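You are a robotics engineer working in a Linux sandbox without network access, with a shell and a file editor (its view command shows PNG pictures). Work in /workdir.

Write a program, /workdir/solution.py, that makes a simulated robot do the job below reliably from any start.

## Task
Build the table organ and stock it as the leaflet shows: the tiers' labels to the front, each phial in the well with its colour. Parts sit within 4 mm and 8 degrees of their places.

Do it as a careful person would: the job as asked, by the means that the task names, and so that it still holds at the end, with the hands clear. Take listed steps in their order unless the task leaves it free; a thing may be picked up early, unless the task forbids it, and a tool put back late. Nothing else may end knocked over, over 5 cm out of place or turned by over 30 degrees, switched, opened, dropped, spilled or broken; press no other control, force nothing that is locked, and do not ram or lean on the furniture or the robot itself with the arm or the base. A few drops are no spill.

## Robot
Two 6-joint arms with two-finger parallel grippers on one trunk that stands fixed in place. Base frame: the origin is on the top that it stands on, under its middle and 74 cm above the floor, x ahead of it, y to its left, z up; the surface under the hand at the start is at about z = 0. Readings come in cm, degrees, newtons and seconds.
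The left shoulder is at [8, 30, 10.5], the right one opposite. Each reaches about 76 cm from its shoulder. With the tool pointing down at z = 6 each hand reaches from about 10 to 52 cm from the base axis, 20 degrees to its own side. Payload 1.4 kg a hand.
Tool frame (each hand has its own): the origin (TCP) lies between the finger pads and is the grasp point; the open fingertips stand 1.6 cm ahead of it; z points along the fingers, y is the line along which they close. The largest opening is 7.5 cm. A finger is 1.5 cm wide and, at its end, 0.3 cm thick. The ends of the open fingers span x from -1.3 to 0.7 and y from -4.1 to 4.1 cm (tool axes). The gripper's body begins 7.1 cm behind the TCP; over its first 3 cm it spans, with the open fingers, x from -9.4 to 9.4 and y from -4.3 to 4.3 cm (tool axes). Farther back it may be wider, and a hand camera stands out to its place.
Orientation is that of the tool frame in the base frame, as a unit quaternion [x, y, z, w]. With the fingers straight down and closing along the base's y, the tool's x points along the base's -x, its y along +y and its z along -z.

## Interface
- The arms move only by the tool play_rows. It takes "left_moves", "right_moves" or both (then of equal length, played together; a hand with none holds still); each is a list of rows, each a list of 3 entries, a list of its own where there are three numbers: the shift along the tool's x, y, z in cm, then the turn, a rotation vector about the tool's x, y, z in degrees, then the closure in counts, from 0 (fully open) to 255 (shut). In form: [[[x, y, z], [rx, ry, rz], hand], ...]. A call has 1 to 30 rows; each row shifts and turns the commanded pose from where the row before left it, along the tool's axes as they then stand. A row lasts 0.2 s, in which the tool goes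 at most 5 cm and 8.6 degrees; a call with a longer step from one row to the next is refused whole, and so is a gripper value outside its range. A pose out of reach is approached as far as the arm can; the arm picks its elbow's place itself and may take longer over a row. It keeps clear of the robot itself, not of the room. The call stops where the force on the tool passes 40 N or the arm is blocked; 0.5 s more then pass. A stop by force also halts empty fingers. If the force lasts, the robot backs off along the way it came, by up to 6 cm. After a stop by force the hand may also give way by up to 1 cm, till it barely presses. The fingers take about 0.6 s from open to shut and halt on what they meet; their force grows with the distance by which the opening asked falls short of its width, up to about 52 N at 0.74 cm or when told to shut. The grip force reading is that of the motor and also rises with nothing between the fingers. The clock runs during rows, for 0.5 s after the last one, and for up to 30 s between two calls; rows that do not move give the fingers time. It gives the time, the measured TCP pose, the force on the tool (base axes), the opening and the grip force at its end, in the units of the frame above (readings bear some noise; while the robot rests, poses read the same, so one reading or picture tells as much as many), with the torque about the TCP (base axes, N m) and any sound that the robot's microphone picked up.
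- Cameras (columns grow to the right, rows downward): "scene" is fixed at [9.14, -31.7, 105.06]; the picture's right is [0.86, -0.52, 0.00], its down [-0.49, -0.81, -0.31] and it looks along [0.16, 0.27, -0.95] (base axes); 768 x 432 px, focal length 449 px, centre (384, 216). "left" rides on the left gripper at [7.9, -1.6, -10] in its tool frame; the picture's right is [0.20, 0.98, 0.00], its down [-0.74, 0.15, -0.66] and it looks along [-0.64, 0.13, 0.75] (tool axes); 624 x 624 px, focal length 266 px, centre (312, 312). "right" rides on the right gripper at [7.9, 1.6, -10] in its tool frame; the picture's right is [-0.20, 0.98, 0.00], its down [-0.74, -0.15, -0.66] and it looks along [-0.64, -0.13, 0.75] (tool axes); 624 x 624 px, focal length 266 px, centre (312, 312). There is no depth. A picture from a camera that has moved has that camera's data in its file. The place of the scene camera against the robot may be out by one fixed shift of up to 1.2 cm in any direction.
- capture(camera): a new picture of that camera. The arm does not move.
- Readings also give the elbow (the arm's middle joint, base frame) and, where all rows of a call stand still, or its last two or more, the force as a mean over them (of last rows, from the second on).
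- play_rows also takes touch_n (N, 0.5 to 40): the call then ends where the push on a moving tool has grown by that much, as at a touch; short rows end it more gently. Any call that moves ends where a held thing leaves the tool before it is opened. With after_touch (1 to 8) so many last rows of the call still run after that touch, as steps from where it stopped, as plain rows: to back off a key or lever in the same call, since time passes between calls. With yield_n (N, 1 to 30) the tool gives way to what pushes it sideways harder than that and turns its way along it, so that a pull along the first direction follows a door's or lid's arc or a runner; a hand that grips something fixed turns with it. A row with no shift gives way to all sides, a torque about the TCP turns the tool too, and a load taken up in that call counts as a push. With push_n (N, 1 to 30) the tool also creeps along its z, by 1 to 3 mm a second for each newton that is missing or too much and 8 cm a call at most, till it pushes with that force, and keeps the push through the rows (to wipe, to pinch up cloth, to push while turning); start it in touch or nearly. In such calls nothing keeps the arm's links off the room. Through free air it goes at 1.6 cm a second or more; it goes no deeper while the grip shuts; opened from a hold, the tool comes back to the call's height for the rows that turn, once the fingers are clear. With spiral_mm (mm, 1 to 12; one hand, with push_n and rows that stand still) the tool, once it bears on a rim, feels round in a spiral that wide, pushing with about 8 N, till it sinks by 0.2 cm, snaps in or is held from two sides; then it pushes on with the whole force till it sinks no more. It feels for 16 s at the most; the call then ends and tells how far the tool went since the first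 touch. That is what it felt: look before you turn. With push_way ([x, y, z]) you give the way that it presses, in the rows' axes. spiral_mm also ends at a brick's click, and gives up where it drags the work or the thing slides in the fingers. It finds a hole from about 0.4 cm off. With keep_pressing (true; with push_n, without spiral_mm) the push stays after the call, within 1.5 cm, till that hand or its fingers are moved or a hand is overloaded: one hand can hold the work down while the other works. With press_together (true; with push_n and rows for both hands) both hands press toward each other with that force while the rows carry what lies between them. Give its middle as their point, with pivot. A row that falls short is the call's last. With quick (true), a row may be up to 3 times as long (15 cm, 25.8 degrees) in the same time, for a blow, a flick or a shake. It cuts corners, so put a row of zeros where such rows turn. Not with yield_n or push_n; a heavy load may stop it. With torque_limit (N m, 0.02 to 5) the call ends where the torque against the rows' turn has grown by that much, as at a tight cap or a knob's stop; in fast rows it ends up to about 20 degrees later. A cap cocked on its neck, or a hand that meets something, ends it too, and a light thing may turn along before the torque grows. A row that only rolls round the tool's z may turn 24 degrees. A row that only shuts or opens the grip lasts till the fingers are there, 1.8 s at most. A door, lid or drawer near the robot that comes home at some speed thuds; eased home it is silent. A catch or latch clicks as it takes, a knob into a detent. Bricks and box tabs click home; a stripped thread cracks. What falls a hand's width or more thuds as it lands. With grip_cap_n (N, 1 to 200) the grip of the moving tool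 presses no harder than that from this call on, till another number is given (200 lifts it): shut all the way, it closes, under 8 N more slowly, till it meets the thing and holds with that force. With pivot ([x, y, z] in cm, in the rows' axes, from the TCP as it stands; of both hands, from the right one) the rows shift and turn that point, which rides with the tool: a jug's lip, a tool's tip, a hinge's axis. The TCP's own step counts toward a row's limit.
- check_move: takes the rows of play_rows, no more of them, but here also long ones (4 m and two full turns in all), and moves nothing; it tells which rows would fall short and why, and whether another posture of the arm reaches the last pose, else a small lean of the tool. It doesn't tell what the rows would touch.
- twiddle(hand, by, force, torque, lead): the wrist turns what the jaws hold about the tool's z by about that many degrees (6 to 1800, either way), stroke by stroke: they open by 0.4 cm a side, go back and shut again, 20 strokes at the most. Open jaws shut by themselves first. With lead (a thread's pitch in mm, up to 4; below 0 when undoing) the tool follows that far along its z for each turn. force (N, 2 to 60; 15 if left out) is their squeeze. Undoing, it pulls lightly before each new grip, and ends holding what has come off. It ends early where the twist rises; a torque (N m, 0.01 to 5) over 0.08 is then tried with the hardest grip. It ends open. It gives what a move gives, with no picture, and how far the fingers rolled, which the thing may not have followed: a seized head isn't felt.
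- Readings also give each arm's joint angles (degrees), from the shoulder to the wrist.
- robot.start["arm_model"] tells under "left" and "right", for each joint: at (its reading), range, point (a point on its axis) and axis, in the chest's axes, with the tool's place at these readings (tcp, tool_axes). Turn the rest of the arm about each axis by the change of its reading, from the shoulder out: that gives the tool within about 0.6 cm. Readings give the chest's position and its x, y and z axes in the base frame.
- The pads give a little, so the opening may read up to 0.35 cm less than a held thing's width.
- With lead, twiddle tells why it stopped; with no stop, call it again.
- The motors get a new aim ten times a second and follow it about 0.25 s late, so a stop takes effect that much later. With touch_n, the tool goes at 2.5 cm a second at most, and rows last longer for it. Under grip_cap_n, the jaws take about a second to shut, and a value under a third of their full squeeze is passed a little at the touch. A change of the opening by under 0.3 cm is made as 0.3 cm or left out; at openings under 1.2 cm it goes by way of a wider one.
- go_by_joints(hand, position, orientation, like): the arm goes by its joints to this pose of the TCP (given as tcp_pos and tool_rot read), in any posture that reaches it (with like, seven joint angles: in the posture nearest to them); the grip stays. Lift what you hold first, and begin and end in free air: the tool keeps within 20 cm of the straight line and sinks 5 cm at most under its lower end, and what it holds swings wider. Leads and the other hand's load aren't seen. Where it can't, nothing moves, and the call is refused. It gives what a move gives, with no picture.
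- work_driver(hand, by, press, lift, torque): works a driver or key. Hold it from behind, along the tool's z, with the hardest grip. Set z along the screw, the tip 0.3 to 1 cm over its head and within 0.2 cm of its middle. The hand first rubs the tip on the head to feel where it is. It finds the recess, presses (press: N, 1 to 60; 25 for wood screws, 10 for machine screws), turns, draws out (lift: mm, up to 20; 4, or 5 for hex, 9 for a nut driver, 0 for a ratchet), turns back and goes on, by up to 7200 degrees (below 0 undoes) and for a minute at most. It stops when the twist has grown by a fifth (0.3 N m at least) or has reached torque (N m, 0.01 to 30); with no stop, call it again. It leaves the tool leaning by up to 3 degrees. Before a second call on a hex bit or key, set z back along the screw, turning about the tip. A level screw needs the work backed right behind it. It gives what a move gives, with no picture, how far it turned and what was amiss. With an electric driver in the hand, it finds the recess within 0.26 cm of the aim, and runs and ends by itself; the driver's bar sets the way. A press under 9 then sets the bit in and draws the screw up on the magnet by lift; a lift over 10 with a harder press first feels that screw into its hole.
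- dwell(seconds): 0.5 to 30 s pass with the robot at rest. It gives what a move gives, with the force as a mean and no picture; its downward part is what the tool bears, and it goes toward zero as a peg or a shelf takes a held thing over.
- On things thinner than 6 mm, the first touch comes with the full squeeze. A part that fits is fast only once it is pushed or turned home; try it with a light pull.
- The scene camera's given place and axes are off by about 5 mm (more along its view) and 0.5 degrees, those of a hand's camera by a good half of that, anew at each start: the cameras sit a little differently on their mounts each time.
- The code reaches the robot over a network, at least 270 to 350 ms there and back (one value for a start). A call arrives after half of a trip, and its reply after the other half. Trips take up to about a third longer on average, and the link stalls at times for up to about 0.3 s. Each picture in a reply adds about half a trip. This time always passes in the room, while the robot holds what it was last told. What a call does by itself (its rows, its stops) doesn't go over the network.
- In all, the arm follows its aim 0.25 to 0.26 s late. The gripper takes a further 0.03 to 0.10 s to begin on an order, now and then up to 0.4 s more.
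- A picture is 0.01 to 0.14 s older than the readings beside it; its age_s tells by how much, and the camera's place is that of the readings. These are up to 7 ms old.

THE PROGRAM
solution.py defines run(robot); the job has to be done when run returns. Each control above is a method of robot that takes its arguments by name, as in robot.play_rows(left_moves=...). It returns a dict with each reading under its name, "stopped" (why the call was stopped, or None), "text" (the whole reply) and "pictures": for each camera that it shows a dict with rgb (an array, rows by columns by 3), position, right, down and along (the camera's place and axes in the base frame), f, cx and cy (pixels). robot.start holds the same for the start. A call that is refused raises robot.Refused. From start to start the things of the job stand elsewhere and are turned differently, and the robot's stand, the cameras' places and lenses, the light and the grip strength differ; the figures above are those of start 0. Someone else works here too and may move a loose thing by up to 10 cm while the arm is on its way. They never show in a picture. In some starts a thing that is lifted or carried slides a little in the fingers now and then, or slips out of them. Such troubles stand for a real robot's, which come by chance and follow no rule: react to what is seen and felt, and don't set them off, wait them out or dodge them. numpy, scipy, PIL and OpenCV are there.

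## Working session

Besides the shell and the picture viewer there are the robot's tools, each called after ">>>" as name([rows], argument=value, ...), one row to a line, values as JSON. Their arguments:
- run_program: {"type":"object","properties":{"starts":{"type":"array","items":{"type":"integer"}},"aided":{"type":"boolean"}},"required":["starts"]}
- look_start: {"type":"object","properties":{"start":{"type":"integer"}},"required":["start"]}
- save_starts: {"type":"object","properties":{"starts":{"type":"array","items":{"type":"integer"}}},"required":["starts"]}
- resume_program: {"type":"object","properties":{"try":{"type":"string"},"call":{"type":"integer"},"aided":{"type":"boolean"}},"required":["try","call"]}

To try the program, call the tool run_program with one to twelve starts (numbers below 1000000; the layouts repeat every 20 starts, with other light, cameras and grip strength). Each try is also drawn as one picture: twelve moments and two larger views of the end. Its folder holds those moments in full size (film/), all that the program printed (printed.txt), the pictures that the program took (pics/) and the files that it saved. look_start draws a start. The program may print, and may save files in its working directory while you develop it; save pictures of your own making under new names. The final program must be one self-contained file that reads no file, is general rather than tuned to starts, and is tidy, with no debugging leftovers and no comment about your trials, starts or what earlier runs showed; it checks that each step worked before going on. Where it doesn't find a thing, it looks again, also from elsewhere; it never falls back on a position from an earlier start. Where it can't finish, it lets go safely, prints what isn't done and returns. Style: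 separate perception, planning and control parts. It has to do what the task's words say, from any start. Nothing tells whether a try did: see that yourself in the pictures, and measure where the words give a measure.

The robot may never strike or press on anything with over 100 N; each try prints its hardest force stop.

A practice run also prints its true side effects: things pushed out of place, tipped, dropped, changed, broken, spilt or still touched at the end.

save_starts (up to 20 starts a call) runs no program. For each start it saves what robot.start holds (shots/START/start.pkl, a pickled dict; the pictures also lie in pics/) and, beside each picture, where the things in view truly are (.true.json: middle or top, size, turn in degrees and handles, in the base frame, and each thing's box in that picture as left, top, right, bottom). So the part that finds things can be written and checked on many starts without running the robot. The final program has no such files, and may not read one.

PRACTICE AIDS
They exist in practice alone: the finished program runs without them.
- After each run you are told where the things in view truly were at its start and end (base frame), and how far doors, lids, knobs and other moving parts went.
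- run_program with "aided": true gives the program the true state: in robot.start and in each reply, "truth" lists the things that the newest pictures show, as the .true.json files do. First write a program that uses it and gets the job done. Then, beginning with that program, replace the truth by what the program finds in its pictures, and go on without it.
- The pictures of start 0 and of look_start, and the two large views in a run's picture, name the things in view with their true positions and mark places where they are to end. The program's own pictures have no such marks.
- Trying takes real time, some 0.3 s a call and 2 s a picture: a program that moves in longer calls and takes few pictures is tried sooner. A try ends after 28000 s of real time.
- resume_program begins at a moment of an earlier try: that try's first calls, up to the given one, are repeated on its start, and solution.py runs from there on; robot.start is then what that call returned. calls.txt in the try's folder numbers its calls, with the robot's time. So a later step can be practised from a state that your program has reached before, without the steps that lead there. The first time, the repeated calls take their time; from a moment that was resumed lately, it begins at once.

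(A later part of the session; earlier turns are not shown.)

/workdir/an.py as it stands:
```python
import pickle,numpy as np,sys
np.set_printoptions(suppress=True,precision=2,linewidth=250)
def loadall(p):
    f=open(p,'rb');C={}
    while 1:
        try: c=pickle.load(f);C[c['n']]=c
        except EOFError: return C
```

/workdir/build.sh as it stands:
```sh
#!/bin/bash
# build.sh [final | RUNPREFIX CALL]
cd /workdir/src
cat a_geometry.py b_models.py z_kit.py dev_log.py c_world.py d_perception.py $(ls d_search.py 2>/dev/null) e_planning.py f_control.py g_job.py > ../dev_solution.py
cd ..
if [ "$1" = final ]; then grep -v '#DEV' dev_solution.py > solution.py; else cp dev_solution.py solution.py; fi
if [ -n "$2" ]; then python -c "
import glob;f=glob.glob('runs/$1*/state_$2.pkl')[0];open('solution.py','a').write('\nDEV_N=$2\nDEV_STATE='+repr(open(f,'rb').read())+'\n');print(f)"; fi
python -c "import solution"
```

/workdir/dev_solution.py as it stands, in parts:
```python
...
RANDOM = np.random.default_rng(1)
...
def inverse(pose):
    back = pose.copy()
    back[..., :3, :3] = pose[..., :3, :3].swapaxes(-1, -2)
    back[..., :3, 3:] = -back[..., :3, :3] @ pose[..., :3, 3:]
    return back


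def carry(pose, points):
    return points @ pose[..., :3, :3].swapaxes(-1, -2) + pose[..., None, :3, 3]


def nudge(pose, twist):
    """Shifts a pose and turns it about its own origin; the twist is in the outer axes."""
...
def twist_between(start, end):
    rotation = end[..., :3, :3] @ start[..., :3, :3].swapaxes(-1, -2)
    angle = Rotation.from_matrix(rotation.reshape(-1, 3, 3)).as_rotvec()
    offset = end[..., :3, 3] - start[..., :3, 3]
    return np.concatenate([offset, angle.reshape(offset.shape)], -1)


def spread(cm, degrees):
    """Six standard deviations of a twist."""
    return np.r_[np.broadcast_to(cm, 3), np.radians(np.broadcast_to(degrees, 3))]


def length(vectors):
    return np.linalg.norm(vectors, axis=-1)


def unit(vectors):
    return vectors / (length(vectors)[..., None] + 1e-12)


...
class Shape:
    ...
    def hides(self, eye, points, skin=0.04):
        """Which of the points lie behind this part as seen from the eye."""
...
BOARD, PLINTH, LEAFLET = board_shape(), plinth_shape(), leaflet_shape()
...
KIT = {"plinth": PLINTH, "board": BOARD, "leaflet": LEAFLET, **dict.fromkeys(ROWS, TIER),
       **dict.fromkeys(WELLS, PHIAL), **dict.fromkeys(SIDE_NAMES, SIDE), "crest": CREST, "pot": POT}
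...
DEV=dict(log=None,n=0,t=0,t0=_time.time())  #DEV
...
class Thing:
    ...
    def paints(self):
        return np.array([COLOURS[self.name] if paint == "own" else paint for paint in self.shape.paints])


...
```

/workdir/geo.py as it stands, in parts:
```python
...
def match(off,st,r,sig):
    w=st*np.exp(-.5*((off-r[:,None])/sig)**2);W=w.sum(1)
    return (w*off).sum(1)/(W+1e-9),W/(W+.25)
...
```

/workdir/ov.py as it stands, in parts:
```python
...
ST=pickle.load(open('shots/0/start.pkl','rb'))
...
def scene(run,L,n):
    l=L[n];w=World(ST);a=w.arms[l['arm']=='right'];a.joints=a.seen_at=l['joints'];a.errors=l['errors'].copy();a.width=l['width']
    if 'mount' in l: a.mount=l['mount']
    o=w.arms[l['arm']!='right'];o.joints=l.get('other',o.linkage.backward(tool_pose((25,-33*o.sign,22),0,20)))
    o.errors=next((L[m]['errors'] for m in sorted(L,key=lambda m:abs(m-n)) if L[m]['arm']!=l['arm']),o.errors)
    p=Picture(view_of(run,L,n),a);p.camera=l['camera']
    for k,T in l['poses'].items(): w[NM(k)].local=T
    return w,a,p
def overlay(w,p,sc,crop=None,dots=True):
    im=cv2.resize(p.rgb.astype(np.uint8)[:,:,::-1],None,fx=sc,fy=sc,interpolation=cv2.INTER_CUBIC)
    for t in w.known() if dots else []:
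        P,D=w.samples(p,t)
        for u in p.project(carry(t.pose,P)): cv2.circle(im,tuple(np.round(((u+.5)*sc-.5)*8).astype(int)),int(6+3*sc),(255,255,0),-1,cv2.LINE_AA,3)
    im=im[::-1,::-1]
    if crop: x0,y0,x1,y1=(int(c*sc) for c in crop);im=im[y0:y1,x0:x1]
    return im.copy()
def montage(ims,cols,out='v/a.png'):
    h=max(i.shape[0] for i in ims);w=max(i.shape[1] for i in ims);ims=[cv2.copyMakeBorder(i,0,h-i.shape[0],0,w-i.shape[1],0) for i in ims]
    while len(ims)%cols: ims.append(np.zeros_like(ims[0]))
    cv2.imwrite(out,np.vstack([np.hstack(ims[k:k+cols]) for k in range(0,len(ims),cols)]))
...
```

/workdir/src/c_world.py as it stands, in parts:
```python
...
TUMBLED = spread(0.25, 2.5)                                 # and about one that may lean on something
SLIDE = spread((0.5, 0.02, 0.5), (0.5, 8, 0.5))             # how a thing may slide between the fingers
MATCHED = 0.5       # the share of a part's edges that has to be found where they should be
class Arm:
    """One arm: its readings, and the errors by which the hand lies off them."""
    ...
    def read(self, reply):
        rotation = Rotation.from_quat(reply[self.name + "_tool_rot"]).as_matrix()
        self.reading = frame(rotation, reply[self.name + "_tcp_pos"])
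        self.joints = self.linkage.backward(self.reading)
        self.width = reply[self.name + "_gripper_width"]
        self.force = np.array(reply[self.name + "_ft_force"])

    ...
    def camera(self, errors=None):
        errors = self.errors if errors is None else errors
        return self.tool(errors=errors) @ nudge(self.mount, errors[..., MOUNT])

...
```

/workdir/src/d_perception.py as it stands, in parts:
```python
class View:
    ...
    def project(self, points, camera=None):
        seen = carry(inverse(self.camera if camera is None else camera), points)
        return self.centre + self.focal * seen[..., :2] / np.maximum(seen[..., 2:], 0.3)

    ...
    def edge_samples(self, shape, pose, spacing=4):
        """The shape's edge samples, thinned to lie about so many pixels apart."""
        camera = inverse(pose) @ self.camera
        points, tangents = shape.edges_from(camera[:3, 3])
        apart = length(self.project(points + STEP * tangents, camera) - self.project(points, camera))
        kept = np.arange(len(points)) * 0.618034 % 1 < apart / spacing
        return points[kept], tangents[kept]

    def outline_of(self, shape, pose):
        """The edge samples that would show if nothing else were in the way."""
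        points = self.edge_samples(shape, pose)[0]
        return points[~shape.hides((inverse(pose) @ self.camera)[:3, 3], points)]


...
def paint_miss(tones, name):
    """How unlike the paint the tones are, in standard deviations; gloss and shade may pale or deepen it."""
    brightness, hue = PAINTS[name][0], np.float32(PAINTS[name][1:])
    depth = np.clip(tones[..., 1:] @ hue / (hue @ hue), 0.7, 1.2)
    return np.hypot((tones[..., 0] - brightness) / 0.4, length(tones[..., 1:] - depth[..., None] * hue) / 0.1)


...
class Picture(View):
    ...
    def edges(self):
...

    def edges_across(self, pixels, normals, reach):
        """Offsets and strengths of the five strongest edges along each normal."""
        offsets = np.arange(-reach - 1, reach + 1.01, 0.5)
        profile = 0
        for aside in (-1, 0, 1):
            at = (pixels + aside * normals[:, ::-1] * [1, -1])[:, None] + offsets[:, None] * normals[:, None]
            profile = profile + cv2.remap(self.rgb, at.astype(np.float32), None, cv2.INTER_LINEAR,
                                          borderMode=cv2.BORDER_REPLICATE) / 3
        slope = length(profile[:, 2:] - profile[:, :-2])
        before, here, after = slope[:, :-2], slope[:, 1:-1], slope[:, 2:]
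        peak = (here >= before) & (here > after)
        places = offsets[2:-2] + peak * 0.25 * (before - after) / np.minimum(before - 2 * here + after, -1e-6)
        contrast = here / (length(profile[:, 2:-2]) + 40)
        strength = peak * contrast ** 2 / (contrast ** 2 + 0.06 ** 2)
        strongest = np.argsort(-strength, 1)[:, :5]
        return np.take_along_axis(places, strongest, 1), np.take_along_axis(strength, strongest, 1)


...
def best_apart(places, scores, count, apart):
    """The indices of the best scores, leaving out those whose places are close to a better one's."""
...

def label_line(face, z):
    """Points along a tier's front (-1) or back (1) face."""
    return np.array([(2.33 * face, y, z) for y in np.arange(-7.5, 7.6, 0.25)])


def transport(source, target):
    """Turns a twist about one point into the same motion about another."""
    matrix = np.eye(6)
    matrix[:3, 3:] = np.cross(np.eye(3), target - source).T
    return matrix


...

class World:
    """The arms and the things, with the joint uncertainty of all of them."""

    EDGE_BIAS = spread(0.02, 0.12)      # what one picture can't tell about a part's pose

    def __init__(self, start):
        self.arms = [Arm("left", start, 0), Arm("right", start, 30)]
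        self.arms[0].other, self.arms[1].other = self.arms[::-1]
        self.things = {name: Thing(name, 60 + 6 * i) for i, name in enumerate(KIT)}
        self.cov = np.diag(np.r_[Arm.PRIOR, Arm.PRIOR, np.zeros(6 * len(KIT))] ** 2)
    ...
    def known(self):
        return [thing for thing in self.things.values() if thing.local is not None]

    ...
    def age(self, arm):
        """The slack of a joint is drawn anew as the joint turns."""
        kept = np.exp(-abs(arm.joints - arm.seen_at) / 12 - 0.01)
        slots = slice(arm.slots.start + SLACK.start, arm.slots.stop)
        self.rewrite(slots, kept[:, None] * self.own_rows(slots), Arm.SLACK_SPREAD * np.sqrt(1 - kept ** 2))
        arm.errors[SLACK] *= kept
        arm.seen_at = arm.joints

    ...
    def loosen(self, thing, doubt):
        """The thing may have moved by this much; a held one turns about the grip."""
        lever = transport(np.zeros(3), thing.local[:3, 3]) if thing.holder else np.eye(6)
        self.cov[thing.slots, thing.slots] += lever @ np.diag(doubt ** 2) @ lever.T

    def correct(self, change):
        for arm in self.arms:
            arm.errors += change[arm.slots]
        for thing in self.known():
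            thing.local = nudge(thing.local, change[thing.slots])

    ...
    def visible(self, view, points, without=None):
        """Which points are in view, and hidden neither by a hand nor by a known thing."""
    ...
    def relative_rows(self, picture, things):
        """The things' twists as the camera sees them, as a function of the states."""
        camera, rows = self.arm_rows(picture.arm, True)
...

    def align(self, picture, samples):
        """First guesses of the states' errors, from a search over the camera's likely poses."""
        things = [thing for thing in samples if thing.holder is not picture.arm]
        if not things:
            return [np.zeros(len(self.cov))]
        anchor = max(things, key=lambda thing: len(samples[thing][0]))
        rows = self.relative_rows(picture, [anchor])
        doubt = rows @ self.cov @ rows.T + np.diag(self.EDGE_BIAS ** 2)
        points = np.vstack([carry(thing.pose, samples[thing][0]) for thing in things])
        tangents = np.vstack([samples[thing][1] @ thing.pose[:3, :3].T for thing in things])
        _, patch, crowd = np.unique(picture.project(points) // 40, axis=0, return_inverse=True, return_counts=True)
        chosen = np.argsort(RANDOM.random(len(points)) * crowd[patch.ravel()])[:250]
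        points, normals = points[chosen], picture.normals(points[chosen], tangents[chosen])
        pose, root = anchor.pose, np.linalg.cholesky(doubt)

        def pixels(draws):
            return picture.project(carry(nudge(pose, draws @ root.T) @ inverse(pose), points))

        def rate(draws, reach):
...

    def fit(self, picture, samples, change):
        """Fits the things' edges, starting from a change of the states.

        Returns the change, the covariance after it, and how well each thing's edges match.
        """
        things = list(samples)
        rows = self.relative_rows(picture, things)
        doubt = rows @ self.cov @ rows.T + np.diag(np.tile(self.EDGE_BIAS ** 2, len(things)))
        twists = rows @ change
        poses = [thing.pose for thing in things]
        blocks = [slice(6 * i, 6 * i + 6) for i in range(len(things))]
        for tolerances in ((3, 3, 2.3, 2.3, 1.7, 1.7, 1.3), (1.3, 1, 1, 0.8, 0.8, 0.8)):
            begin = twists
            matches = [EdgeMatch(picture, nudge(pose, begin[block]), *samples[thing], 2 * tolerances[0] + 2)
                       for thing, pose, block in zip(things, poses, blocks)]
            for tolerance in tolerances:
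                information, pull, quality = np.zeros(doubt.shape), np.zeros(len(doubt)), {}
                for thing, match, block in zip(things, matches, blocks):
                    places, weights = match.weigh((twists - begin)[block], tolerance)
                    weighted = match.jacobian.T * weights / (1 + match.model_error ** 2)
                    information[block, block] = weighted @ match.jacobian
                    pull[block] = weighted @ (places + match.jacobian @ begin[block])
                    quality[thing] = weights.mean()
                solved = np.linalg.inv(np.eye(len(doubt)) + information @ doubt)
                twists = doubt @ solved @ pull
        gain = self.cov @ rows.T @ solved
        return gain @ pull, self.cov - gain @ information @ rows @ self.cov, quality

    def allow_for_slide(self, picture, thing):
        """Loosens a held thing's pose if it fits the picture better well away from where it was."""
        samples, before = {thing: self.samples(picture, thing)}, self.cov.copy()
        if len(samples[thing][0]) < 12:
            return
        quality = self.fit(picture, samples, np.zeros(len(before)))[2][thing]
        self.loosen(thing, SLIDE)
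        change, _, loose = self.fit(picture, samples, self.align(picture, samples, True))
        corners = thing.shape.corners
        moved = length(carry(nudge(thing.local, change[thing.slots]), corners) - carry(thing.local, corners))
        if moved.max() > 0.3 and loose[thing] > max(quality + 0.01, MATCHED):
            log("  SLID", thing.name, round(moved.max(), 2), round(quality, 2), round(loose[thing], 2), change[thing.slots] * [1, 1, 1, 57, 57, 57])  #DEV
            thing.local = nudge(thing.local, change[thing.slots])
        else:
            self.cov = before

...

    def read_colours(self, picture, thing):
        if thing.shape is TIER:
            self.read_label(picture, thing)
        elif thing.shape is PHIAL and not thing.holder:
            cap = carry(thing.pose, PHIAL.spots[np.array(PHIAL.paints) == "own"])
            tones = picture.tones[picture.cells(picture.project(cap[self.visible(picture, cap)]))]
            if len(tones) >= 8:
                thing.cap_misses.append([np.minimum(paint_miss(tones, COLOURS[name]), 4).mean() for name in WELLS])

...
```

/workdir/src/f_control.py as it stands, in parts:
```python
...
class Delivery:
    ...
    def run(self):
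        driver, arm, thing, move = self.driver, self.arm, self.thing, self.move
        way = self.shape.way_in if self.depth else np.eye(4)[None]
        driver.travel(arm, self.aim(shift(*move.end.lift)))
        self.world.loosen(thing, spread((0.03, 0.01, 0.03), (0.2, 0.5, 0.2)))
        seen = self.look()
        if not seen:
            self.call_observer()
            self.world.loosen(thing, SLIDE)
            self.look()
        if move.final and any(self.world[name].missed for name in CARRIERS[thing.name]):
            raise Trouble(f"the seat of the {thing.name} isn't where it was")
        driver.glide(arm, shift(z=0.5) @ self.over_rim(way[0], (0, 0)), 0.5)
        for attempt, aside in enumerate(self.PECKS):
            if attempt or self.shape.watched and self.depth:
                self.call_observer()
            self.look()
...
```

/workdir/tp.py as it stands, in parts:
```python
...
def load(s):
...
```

```bash
cd /workdir; python - <<'E'
p='src/d_perception.py';s=open(p).read()
a=s.index("    def align(self, picture, samples):");b=s.index("    def fit(self, picture, samples, change):")
s=s[:a]+'''    def align(self, picture, samples):
        """First guesses of the states' errors, from a search over the camera's likely poses."""
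        anchor = max(samples, key=lambda thing: len(samples[thing][0]))
        rows = self.relative_rows(picture, [anchor])
        doubt = rows @ self.cov @ rows.T + np.diag(self.EDGE_BIAS ** 2)
        points = np.vstack([carry(thing.pose, samples[thing][0]) for thing in samples])
        tangents = np.vstack([samples[thing][1] @ thing.pose[:3, :3].T for thing in samples])
        twists = picture.seek(anchor.pose, np.linalg.cholesky(doubt), points, tangents)
        return twists @ np.linalg.solve(doubt, rows @ self.cov)

'''+s[b:]
s=s.replace('''    def edges_across(self, pixels, normals, reach):''','''    def seek(self, pose, root, points, tangents):
        """Twists of the pose that bring the edge samples, which ride on it, onto edges; best first.

        The twists that are tried spread as the root times a normal variable.
        """
        pixels = self.project(points)
        _, patch, crowd = np.unique(pixels // 40, axis=0, return_inverse=True, return_counts=True)
        chosen = np.argsort(RANDOM.random(len(points)) * crowd[patch.ravel()])[:250]
        normals, points = self.normals(points[chosen], tangents[chosen]), carry(inverse(pose), points[chosen])

        def moved(draws):
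            return self.project(points, inverse(nudge(pose, draws @ root.T)) @ self.camera)

        def rate(draws, reach):
            cells = self.cells(moved(draws))
            return (self.edges.near(cells, normals, reach).mean(1) / (self.free[cells].mean(1) + 0.1)
                    - 0.001 * length(draws) ** 2)

        axes = np.eye(root.shape[1])
        slopes = (moved(0.01 * axes) - pixels[chosen]).reshape(len(axes), -1) / 0.01
        metric = slopes @ slopes.T / len(points)
        blur = np.sqrt(np.trace(metric))
        if blur < 1.5:
            return np.zeros((1, 6))
        draws = 1.6 * RANDOM.normal(size=(int(np.clip(2 * blur ** 3, 300, 10000)), len(axes)))
        for reach, kept in [(8, 150), (8, 80)] * bool(blur > 6) + [(4, 40), (4, 16), (2, 8), (2, 4)]:
            whiten = np.linalg.cholesky(metric / reach ** 2 + axes)
            draws = draws[best_apart(draws @ whiten, rate(draws, reach), kept, 1.5)]
            near = np.repeat(draws, 1200 // kept, 0)
            draws = np.vstack([draws, near + 0.4 * RANDOM.normal(size=near.shape) @ np.linalg.inv(whiten)])
        return draws[best_apart(draws @ whiten, rate(draws, 2), 4 if blur > 6 else 1, 3)] @ root.T

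    def edges_across(self, pixels, normals, reach):''')
s=s.replace('''        """Fits the things' edges, starting from a change of the states.

        Returns the change, the covariance after it, and how well each thing's edges match.
        """
''','''        """Fits the things' edges, starting from a change of the states."""
''')
s=s.replace("information, pull, quality = np.zeros(doubt.shape), np.zeros(len(doubt)), {}","information, pull, found = np.zeros(doubt.shape), np.zeros(len(doubt)), {}")
s=s.replace("                    quality[thing] = weights.mean()\n","                    found[thing] = weights\n")
s=s.replace("        return gain @ pull, self.cov - gain @ information @ rows @ self.cov, quality\n","        return Fit(gain @ pull, self.cov - gain @ information @ rows @ self.cov, found)\n")
s=s.replace('''class World:
    """The arms and the things''','''class Fit(namedtuple("Fit", "change cov found")):
    """A change of the states, their covariance after it, and how surely each edge sample was found."""

    @property
    def quality(self):
        found = np.concatenate(list(self.found.values()))
        return found.sum() / (len(found) + 4)


class World:
    """The arms and the things''')
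a=s.index("    def allow_for_slide(self, picture, thing):");b=s.index("    def read_colours(self, picture, thing):")
s=s[:a]+'''    def take_in(self, picture, fit, samples):
        self.correct(fit.change)
        self.cov = (fit.cov + fit.cov.T) / 2
        picture.camera = picture.arm.camera()
        picture.matched.update({thing: fit.found[thing].mean() for thing in samples})

    def slides(self, picture, thing):
        """Poses (tool frame) to which a held thing may have slid or turned between the fingers."""
        tool, pose = thing.holder.tool(), thing.pose
        across = tool[:3, Y]
        down = across[Z] * across - [0, 0, 1]
        ways = [np.r_[down, 0, 0, 0], np.r_[0.25 * np.cross(across, unit(down)), 0, 0, 0], np.r_[0, 0, 0, 0.1 * across]]
        root = transport((tool @ [0, 0, 1, 1])[:3], pose[:3, 3]) @ np.transpose(ways)
        points, tangents = picture.edge_samples(thing.shape, pose)
        shown = ~thing.shape.hides((inverse(pose) @ picture.camera)[:3, 3], points)
        shown &= carry(inverse(picture.camera) @ pose, points)[:, Z] > 2
        shown &= (abs(picture.project(carry(pose, points)) - picture.centre) < 0.6 * picture.size).all(1)
        if shown.sum() < 12:
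            return []
        twists = picture.seek(pose, root, carry(pose, points[shown]), tangents[shown] @ pose[:3, :3].T)
        return inverse(tool) @ nudge(pose, twists)

    def follow(self, picture, thing):
        """Fits a held thing: where it was, or where it has slid if that fits clearly better."""
        held, before, options = thing.local, self.cov, []
        for local in [held, held.copy(), *self.slides(picture, thing)]:
            thing.local, self.cov = local, before.copy()
            if local is not held:
                self.loosen(thing, SLID)
            samples = {thing: self.samples(picture, thing)}
            if len(samples[thing][0]) >= 12:
                fit = self.fit(picture, samples, np.zeros(len(before)))
                corners = thing.shape.corners
                moved = length(carry(nudge(local, fit.change[thing.slots]), corners) - carry(held, corners)).max()
                options.append((fit.quality - (0.012 + 0.012 * moved) * (local is not held), local, fit, samples))
        thing.local, self.cov = held, before
        if options:
            rating, local, fit, samples = max(options, key=lambda option: option[0])
            picture.quality[thing], picture.counts[thing] = fit.quality, len(samples[thing][0])  #DEV
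            if rating > MATCHED:
                thing.local = local
                self.take_in(picture, fit, samples)
                if local is not held: log("  SLID", thing.name, round(options[0][0], 2), round(fit.quality, 2), twist_between(thing.holder.tool() @ held, thing.pose) * [1, 1, 1, 57, 57, 57])  #DEV

    def compare(self, picture):
        """Fits the things that stand about, and notes which of them aren't where they were."""
        samples = {thing: self.samples(picture, thing) for thing in self.known() if not thing.holder}
        samples = {thing: seen for thing, seen in samples.items() if len(seen[0]) >= 12}
        picture.counts.update({thing: len(seen[0]) for thing, seen in samples.items()})  #DEV
        if not samples:
            return
        fits = [self.fit(picture, samples, guess) for guess in self.align(picture, samples)]
        fit = max(fits, key=lambda each: each.quality)
        if len(fits) > 1:
            fit = self.fit(picture, samples, fit.change)
        picture.quality.update({thing: found.mean() for thing, found in fit.found.items()})  #DEV
        picture.raw = (fit, samples)  #DEV
        if len(fits) > 1 and fit.quality < MATCHED - 0.05:
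            return
        found = fit.found
        matched = {thing: seen for thing, seen in samples.items() if bears_out(thing, seen[0], found[thing])}
        if matched:
            self.take_in(picture, fit if len(matched) == len(samples) else self.fit(picture, matched, fit.change), matched)
        for thing, (points, _) in samples.items():
            if thing.shape not in (BOARD, LEAFLET) and len(points) >= 45:
                if len(points) > 0.5 * len(picture.outline_of(thing.shape, thing.pose)):
                    thing.missed = thing not in matched

    def observe(self, picture):
        """Takes a picture in, and notes in it which things it bore out."""
        arm = picture.arm
        self.age(arm)
        picture.camera = arm.camera()
        picture.counts, picture.quality = {}, {}  #DEV
        if arm.load:
            self.follow(picture, arm.load)
        self.compare(picture)
        if arm.other.load:
            self.follow(picture, arm.other.load)
        for thing in picture.matched:
            self.read_colours(picture, thing)

'''+s[b:]
s=s.replace('''def label_line(face, z):''','''def bears_out(thing, points, found):
    """Whether enough of a thing's edge samples were found, in each of its thirds as well."""
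    if thing.shape in (BOARD, LEAFLET):
        return found.mean() > MATCHED - 0.1
    along = np.ptp(thing.shape.corners, axis=0).argmax()
    third = np.digitize(points[:, along], np.linspace(*np.sort(thing.shape.corners[:, along])[[0, -1]], 4)[1:3])
    worst = ((np.bincount(third, found) + 8) / (np.bincount(third) + 12)).min()
    return found.mean() > MATCHED + 0.07 * thing.missed and worst > 0.3


def label_line(face, z):''')
open(p,'w').write(s)
p='src/c_world.py';s=open(p).read()
s=s.replace("SLIDE = spread((0.5, 0.02, 0.5), (0.5, 8, 0.5))             # how a thing may slide between the fingers","SLID = spread((0.25, 0.03, 0.25), (0.6, 3, 0.6))            # and about one that has slid between the fingers")
open(p,'w').write(s)
E
sed -i 's/self.world.loosen(thing, SLIDE)/self.world.loosen(thing, SLID)/' src/f_control.py; ./build.sh
cat > tf.py <<'E'
# follow test: tf.py run n... (start from the previous look's in-hand pose / or from look m with n@m)
from ov import *
import time
log=lambda *a:print('   ',*a)
r=glob.glob(f'runs/{sys.argv[1]}*')[0];L=loadall(r+'/looks.pkl');ims=[]
def tool_at(l):
    a=Arm(l['arm'],ST,0);a.joints=l['joints'];a.errors=l['errors'];return a.tool()
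for s in sys.argv[2:]:
    n,m=map(int,s.split('@'));w,a,p=scene(r,L,n);t=w[L[n]['held'][0]];h=a if L[m]['arm']==a.name else a.other
    t.local=inverse(tool_at(L[m]))@L[m]['poses'][t.name];t.holder=h;h.load=t
    w.cov=np.diag(np.r_[Arm.PRIOR*.1,Arm.PRIOR*.1,np.tile(spread(.05,.3),len(KIT))]**2);p.quality={};p.counts={}
    t0=time.time();w.follow(p,t);print(n,p.quality[t],f'{time.time()-t0:.1f}s');ims.append(overlay(w,p,1,(120,130,580,624)))
montage(ims,4)
E
OMP_NUM_THREADS=1 python tf.py 014_start40 34@30 36@30 38@30 51@30 55@30 59@30 58@30 92@59
```

```text
34 0.7461927385509831 0.5s
36 0.743506674326934 0.4s
38 0.7393341806766632 0.3s
51 0.7224035074195018 0.4s
55 0.5729526122971528 0.4s
59 0.45674381429959476 0.4s
58 0.7065216218287393 0.2s
92 0.7207571333150127 0.2s
```

View /workdir/v/a.png

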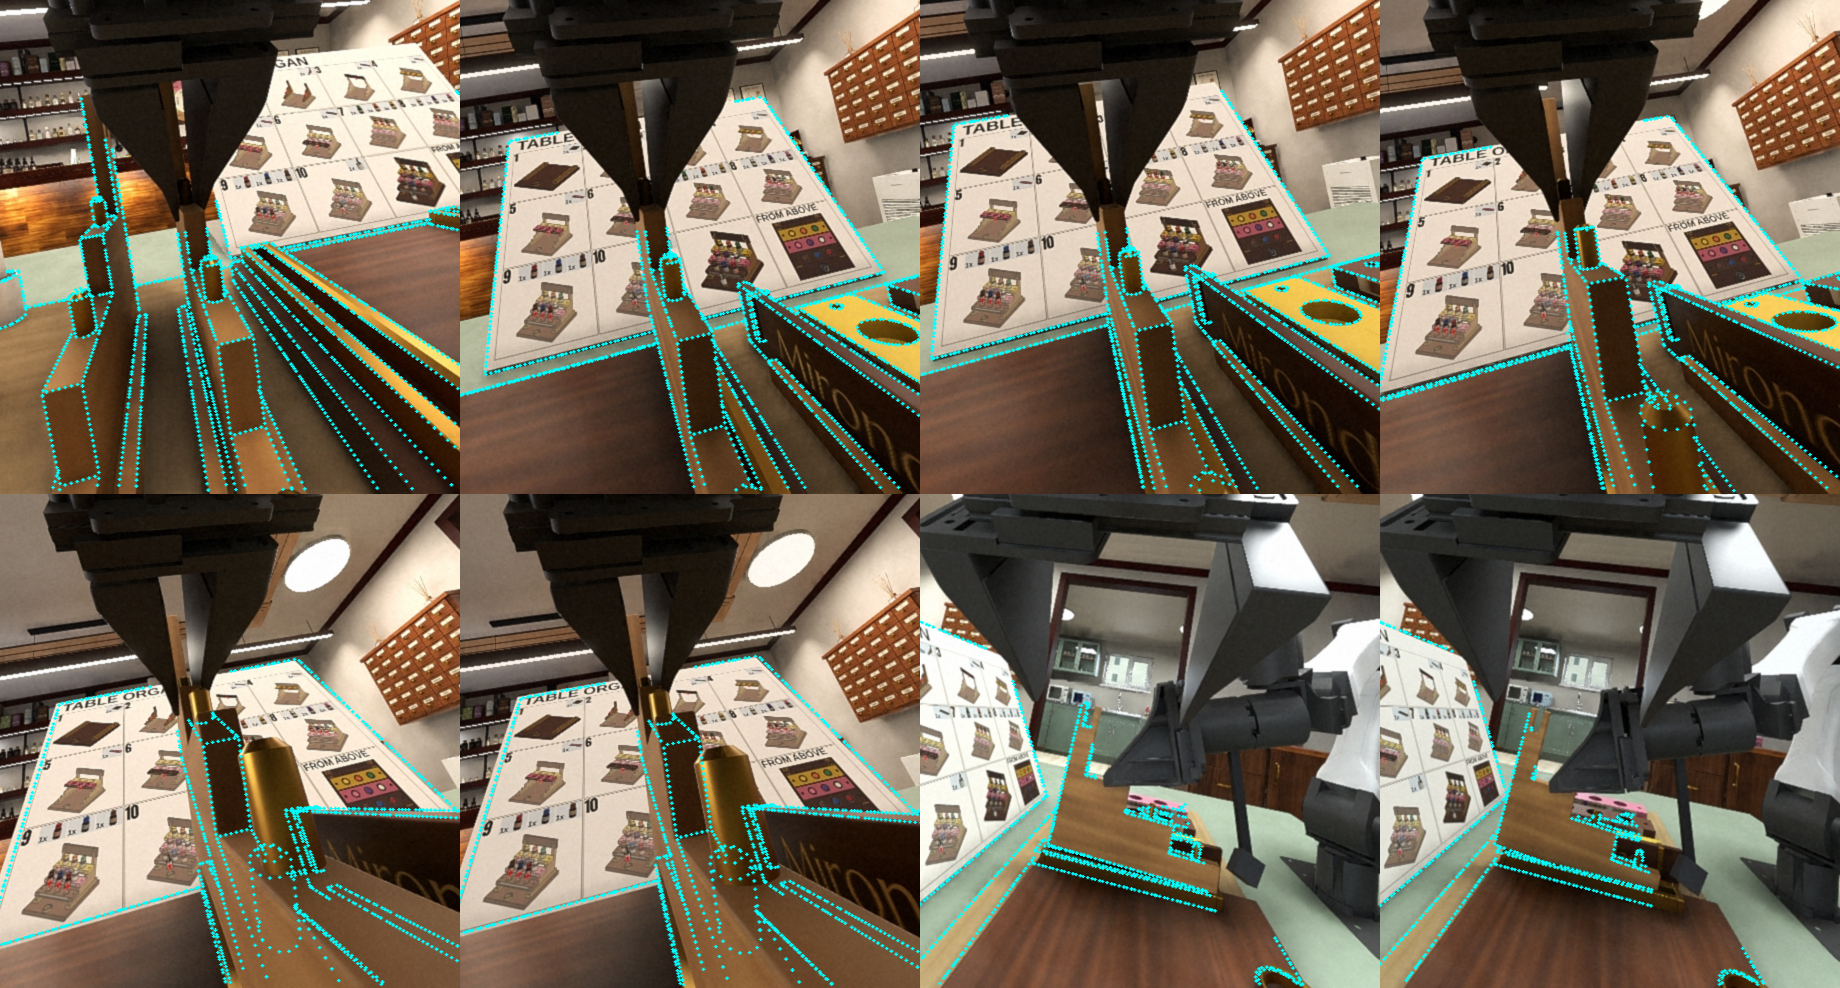

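```bash
cd /workdir; cat > tb.py <<'E'
# stats of bears_out on logged looks
from ov import *
rows=[]
for rn in sys.argv[2:]:
    r=glob.glob(f'runs/{rn}*')[0];L=loadall(r+'/looks.pkl')
    for n in sorted(L)[8:]:
        w,a,p=scene(r,L,n)
        w.cov=np.diag(np.r_[Arm.PRIOR*.03,Arm.PRIOR*.03,np.tile(spread(.03,.2),len(KIT))]**2)
        S={t:w.samples(p,t) for t in w.known()};S={t:s for t,s in S.items() if len(s[0])>=12}
        if not S: continue
        f=w.fit(p,S,np.zeros(len(w.cov)))
        for t,(P,D) in S.items():
            found=f.found[t];c=t.shape.corners;along=np.ptp(c,axis=0).argmax();third=np.digitize(P[:,along],np.linspace(c[:,along].min(),c[:,along].max(),4)[1:3])
            worst=((np.bincount(third,found)+8)/(np.bincount(third)+12)).min()
            paint=np.nan
            if len(t.shape.spots):
                sp=carry(t.pose,t.shape.spots);v=w.visible(p,sp)
                if v.sum()>=3: paint=np.mean([paint_miss(p.tones[p.cells(p.project(x[None]))][0],nm)<2.5 for x,nm in zip(sp[v],t.paints[v])])
            rows.append((rn,n,t.name,t.shape.name,len(P),len(P)/max(1,len(p.outline_of(t.shape,t.pose))),found.mean(),worst,paint,t.name in L[n].get('held',[]),length(p.camera[:3,3]-t.pose[:3,3])))
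pickle.dump(rows,open(sys.argv[1],'wb'))
E
export OMP_NUM_THREADS=1; (python tb.py /tmp/b1.pkl 014_start28 014_start40 012_start37 & python tb.py /tmp/b2.pkl 014_start31 012_start25 ; wait); cat > q.py <<'E'
import pickle,numpy as np
np.set_printoptions(suppress=True,precision=2,linewidth=200)
R=pickle.load(open('/tmp/b1.pkl','rb'))+pickle.load(open('/tmp/b2.pkl','rb'))
R=[r for r in R if r[4]>=45 and r[5]>.5 and not r[9]]
bad=lambda r:(r[0]=='014_start40' and r[1]>=292 and r[2]=='head tier') or (r[0]=='014_start28' and r[1]==229 and r[2]=='base tier')
for sh in('plinth','side','crest','tier','phial','pot'):
    A=np.array([r[6:9] for r in R if r[3]==sh and not bad(r)],float);print(sh,len(A),*np.nanpercentile(A,[0,1,5,50],axis=0).T)
print([(r[0][-2:],r[1],r[2],r[4],round(r[6],2),round(r[7],2),round(r[8],2)) for r in R if bad(r)].__repr__().replace('np.float64',''))
print([(r[0][-2:],r[1],r[2],r[4],round(r[6],2),round(r[7],2),round(r[8],2),round(r[10])) for r in R if not bad(r) and r[3] not in('board','leaflet') and (r[6]<.52 or r[7]<.33)].__repr__().replace('np.float64',''))
E
python q.py
```

```text
plinth 108 [0.61 0.62 0.64 0.67] [0.51 0.53 0.54 0.62] [0.67 0.67 0.71 1.  ]
side 138 [0.62 0.63 0.65 0.72] [0.47 0.57 0.61 0.69] [0.81 0.82 0.9  1.  ]
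crest 73 [0.55 0.56 0.59 0.71] [0.48 0.52 0.56 0.68] [0.64 0.64 0.8  1.  ]
tier 608 [0.6  0.66 0.69 0.75] [0.57 0.62 0.64 0.72] [0.62 0.77 0.89 1.  ]
phial 914 [0.57 0.62 0.65 0.74] [0.51 0.58 0.62 0.69] [0.12 0.31 0.48 0.91]
pot 125 [0.1  0.53 0.61 0.67] [0.27 0.52 0.59 0.65] [0.44 0.44 0.53 0.94]
[('28', 229, 'base tier', 410, (0.07), (0.08), (1.0)), ('40', 292, 'head tier', 372, (0.23), (0.24), (0.38)), ('40', 294, 'head tier', 333, (0.49), (0.2), (0.61)), ('40', 296, 'head tier', 340, (0.55), (0.22), (0.61)), ('40', 298, 'head tier', 350, (0.53), (0.23), (0.61)), ('40', 300, 'head tier', 374, (0.52), (0.22), (0.61)), ('40', 304, 'head tier', 372, (0.52), (0.3), (0.61)), ('40', 324, 'head tier', 316, (0.31), (0.32), (0.38)), ('40', 326, 'head tier', 193, (0.38), (0.4), (0.0)), ('40', 328, 'head tier', 173, (0.41), (0.43), (0.31))]
[('31', 58, 'pot', 46, (0.1), (0.27), (0.67), 24), ('31', 318, 'pot', 48, (0.52), (0.52), (1.0), 39)]
```

```bash
cd /workdir; for r in 014_start28 014_start31; do awk '/MOVE/{printf "\n%s %s:", $3,$4} /push/{gsub(/[\[\]]/," "); printf " %s(%.2f %.2f %.2f)", substr($3,1,1),$4,$5,$6} /hover/{printf " H"} /entry/{printf " e"} /entered/{printf " E"} / down/{printf " D"} /before grip/{printf " G"}' runs/$r/log.txt | sed 's/0\.\([0-9]\)/.\1/g'; done
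```

```text
right side: G H F(.16 -.05 -.09) e F(.11 .07 .11) F(.11 .04 .09) F(.10 .10 .09) e e E F(-.06 .05 -.15) D
left side: G H e e e E F(-.03 .03 -.11) F(-.09 -.06 -.10) F(-.08 -.05 -.09) D
crest right: G H F(-.04 .01 -.12) F(-.14 .02 -.09) F(-.09 .02 -.08) e F(-.36 -.19 -.24) F(-.32 -.09 -.13) F(-.33 -.03 -.01) e F(-.10 -.01 -.10) e e E D
head tier: G H e E D
heart tier: G H F(.15 -.28 -.09) F(.15 -.27 -.04) F(.17 -.21 -.03) D H F(.01 .01 -.23) F(-.03 -.02 -.18) F(-.02 -.03 -.12) D
heart tier: G H e E F(.03 .13 -.14) D
base tier:
base tier: G H F(-.02 -.01 -.12) e E F(.04 -.04 -.09) D
green phial: G H F(-.05 -.03 -.20) e E D
orange phial: G H e E F(.08 -.00 -.18) D
yellow phial: G H e E F(-.07 -.01 -.16) F(-.03 .02 -.11) F(.01 -.00 -.08) D
white phial: G H e E F(.02 -.02 -.14) F(.00 .02 -.11) D
purple phial: G H e E F(.16 .03 -.14) F(-.01 -.08 -.11) F(.06 .05 -.10) D
pink phial: G H F(.05 .03 -.09) e E D
red phial:
red phial: G H F(.02 .11 -.15) e E T(.04 -.01 -.14) T(.09 -.08 -.16) F(-.01 .03 -.11) D
blue phial: G H e E F(.01 .03 -.22) D
brown phial: G H F(.03 -.02 -.14) e E T(.06 -.06 -.16) F(-.05 -.11 -.14) D
pot left: G H F(.01 -.03 -.08) D
pot left: G H F(-.01 .00 -.11) F(-.09 .10 -.10) F(-.10 .10 -.09) D
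pot right: G H e E F(.10 .01 -.09) F(.09 .03 -.07) F(.06 .07 -.06) D
pot right: G H T(.16 .06 -.47) F(.16 .04 -.10) e E T(.21 .03 -.21) T(.22 .04 -.21) T(.22 .04 -.22) D
pot right: G H T(.10 -.03 -.59) T(.12 .03 -.49) e E T(.18 .07 -.20) T(.20 .12 -.20) T(.18 .08 -.21) D
pot right: G H F(.11 .08 -.15) e E T(.28 -.03 -.24) T(.19 .05 -.24) T(.23 .05 -.26) D
pot right: G H T(-.11 .10 -.77) T(-.10 .08 -.77) T(-.10 .10 -.77) e E H e E F(.12 .11 -.16) T(.12 .09 -.18) T(.16 .04 -.17) D
crest right: G H F(.06 -.06 -.13) D
right side:
right side:
right side: G H e F(.09 .04 -.03) e e E F(-.04 -.00 -.19) D
left side: G H F(-.00 -.02 -.11) e e e E F(-.04 .02 -.13) F(-.06 -.07 -.09) F(-.02 -.02 -.08) D
crest right: G H e F(-.14 -.18 -.18) F(-.16 -.04 -.11) F(-.09 -.13 -.09) e F(-.14 -.28 -.33) F(-.11 -.30 -.21) F(-.05 -.18 -.28) e F(.10 -.30 -.16) F(.17 -.23 -.10) F(.15 -.14 -.05) e E T(.23 -.11 -1.34) T(.19 -.24 -1.40) T(.21 -.29 -1.42) D H e F(-.24 -.06 -.15) F(-.21 .13 .13) F(-.07 -.01 -.05) e e e E D
head tier: G H e E D
heart tier: G H e E F(.00 .02 -.23) F(.08 .00 -.14) F(.08 -.01 -.12) D
base tier: G H F(.03 -.07 -.13) e E F(.08 -.00 -.11) D
green phial: G H e E F(.09 .01 -.11) D
orange phial: G H F(.00 -.02 -.23) e E F(-.06 .04 -.10) D
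yellow phial: G H e E F(-.04 -.08 -.09) F(-.02 .05 -.08) F(-.07 .03 -.09) D
white phial: G H e E T(.01 -.02 -.11) F(.04 -.03 -.09) F(-.08 .07 -.08) D
purple phial: G H e E F(.03 -.03 -.12) D
pink phial: G H F(-.03 -.02 -.25) e E F(.05 .04 -.10) F(-.07 -.05 -.08) D
red phial: G H F(.08 -.04 -.10) e E F(-.01 .08 -.16) F(-.01 .04 -.12) D
blue phial: G H e E F(.00 .05 -.11) D
brown phial: G H F(.04 -.02 -.08) e E F(.02 .02 -.12) F(.06 .04 -.09) D
pot left: G H F(-.04 .01 -.14) T(.03 -.02 -.16) F(.04 .01 -.12) D
pot left: G H F(.00 .05 -.11) F(-.04 .13 -.12) F(-.03 .13 -.14) D
pot right: G H e E F(.04 .07 -.13) F(.07 .03 -.10) F(.08 .04 -.08) D
pot right: G H T(-.05 -.00 -.80) T(-.01 -.04 -.79) T(.07 -.05 -.77) e E H e E T(.11 .06 -.23) T(.15 .04 -.21) F(.11 .06 -.18) D
```

```bash
cd /workdir; awk '$1>=580 && $1<=660' runs/014_start28/log.txt | cut -c1-150 | grep -v push; awk '$1>=620' runs/014_start31/log.txt | cut -c1-150 | grep -v 'push\|look'
```

```text
581   look r [-0.04  0.02  0.02] [0.05 0.02 0.11] 10 
583   look r [ 0.01  0.   -0.  ] [-0.02 -0.03  0.05] 9 
587   look r [ 0.01 -0.03 -0.01] [-0.09  0.01  0.01] 7 
587   before grip [-0.01  0.03  0.06]
588   width 2.68 2.7
591   look r [0.   0.01 0.02] [ 0.04 -0.04 -0.02] 9 pot:69/48
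591   in hand [ 0.05 -0.05 -0.06] [ 0.3   0.32 -0.17] 2.68
593   look r [ 0.03  0.02 -0.04] [ 0.01  0.08 -0.19] 11 pot:72/46
595   look r [-0.02  0.01 -0.01] [-0.01  0.07  0.13] 11 pot:72/46
595   hover (0, 0) [-0.01 -0.04  1.25] [ 0.13  0.19 -0.23] [-0.6 -1.5  0.3]
596   entry [-0.09 -0.07  0.24] [0.12 0.08 0.23] [0.4 0.2 0.1]
597   look r [-0.   -0.01  0.02] [-0.02  0.01 -0.06] 9 pot:63/27
597   entered [-0.16 -0.1   0.25] [-0.05  1.14  0.18] [0.4 0.2 0.1]
601   look r [-0.01  0.03  0.04] [ 0.11 -0.02  0.09] 9 pot:63/23
601   down [-0.12 -0.03  0.05] [-0.21  0.9   0.12] [-2.3 -0.5  8. ]
604   look r [ 0.02 -0.05 -0.04] [-0.16 -0.03 -0.14] 14 
604   placed [-0.26 -0.    0.18] [-0.13  1.53  0.13]
604 MOVE pot right 2.7 final tilt 25 t=1030
606   look r [-0.03  0.04  0.02] [0.15 0.08 0.13] 18 
608   look r [-0.01 -0.02  0.02] [-0.04  0.    0.  ] 14 
610   look r [-0.01  0.01 -0.02] [0.01 0.03 0.01] 12 
617   look r [ 0.02 -0.02 -0.  ] [-0.07 -0.02 -0.13] 9 
617   before grip [0.03 0.01 0.01]
618   width 2.7 2.7
621   look r [ 0.   -0.01 -0.02] [-0.03  0.02 -0.04] 11 pot:67/49
621   in hand [-0.04  0.03 -0.  ] [-0.12 -0.85  0.05] 2.7
623   look r [0.   0.02 0.02] [ 0.11 -0.03  0.21] 11 pot:67/49
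625   look r [-0.01 -0.    0.  ] [-0.05  0.01 -0.04] 10 pot:67/49
627   hover (0, 0) [ 0.03 -0.01  1.18] [0.17 0.27 0.22] [-1.3 -0.5 -0.1]
630   entry [-0.13 -0.03  0.25] [-0.02  0.48 -0.05] [-1.1  0.8  0.4]
631   look r [-0.02  0.    0.02] [0.02 0.04 0.03] 9 pot:57/28
631   entered [-0.18 -0.03  0.25] [-0.07  0.81 -0.02] [-1.1  0.8  0.4]
635   look r [ 0.01  0.01 -0.01] [ 0.01 -0.02 -0.01] 9 pot:56/28
635   down [-0.2  -0.04  0.16] [-0.05  0.09 -0.03] [0.9 0.1 1. ]
638   look r [ 0.03  0.01 -0.  ] [-0.01 -0.07 -0.16] 12 
638   placed [-0.28 -0.04  0.25] [ 0.25 -0.13 -0.07]
638 MOVE pot right 2.7 final tilt 25 t=1075
640   look r [-0.01  0.    0.  ] [ 0.01 -0.   -0.01] 16 
642   look r [-0.01  0.01 -0.03] [0.01 0.01 0.15] 15 
644   look r [0.   0.   0.03] [ 0.02 -0.05 -0.02] 11 purp:51/23
648   look r [-0.03 -0.02 -0.03] [-0.06  0.12  0.  ] 9 
648   before grip [ 0.07 -0.02  0.1 ]
649   width 2.69 2.7
652   look r [ 0.03  0.01 -0.  ] [-0.04 -0.08 -0.14] 11 pot:68/44
652   in hand [-0.12  0.02 -0.04] [ 0.22 -0.04 -0.12] 2.69
654   look r [-0.02  0.01  0.01] [0.03 0.04 0.15] 11 pot:68/47
656   look r [ 0.01 -0.    0.  ] [ 0.   -0.02 -0.02] 11 pot:67/47
657   hover (0, 0) [0.03 0.03 1.25] [-0.03  0.03  0.01] [-0.4  0.   0. ]
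660   entry [-0.18  0.03  0.35] [-0.23  0.59  0.22] [-0.4 -0.6  0.8]
626   before grip [0.04 0.02 0.08]
627   width 2.69 2.7
630   in hand [-0.09  0.07 -0.06] [-0.27 -0.19  0.1 ] 2.69
635   hover (0, 0) [-0.03 -0.04  1.17] [ 0.05 -0.09 -0.04] [0.2 0.6 1. ]
636   entry [-0.06 -0.04  0.28] [-0.24  0.23  0.13] [-1.7  0.5  0. ]
637   entered [-0.1   0.01  0.3 ] [-0.28  0.55  0.22] [-1.7  0.5  0. ]
641   down [-0.1   0.01  0.07] [-0.02  0.03  0.25] [-2.4 -1.2 11.1]
644   placed [-0.26  0.01  0.23] [-0.01  0.73  0.24]
644 MOVE pot right 2.7 final tilt 25 t=1121
653   before grip [-0.01 -0.04 -0.02]
654   width 2.69 2.7
657   in hand [0.03 0.03 0.02] [ 0.17 -0.46 -0.09] 2.69
662   hover (0, 0) [-0.02  0.02  1.22] [0.11 0.11 0.09] [-0.4 -1.2 -0.8]
665   entry [-0.05  0.04  1.07] [-0.11 -0.28  0.06] [-1.1 -1.8 -0.9]
666   entered [-0.01  0.03  1.08] [-0.11 -0.27 -0.02] [-1.1 -1.8 -0.9]
675   hover (0, 0) [-0.01  0.    1.15] [-0.04 -0.19  0.14] [1.2 1.9 1.2]
676   entry [-0.14 -0.06  0.31] [0.18 0.2  0.05] [-0.8  0.2  0.4]
678   entered [-0.17 -0.04  0.32] [0.17 0.38 0.09] [-0.8  0.2  0.4]
683   down [-0.16 -0.04  0.14] [-0.19  0.35 -0.11] [-1.  -0.4  5.3]
687   placed [-0.03 -0.03  0.08] [-0.45  0.5  -0.24]
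```

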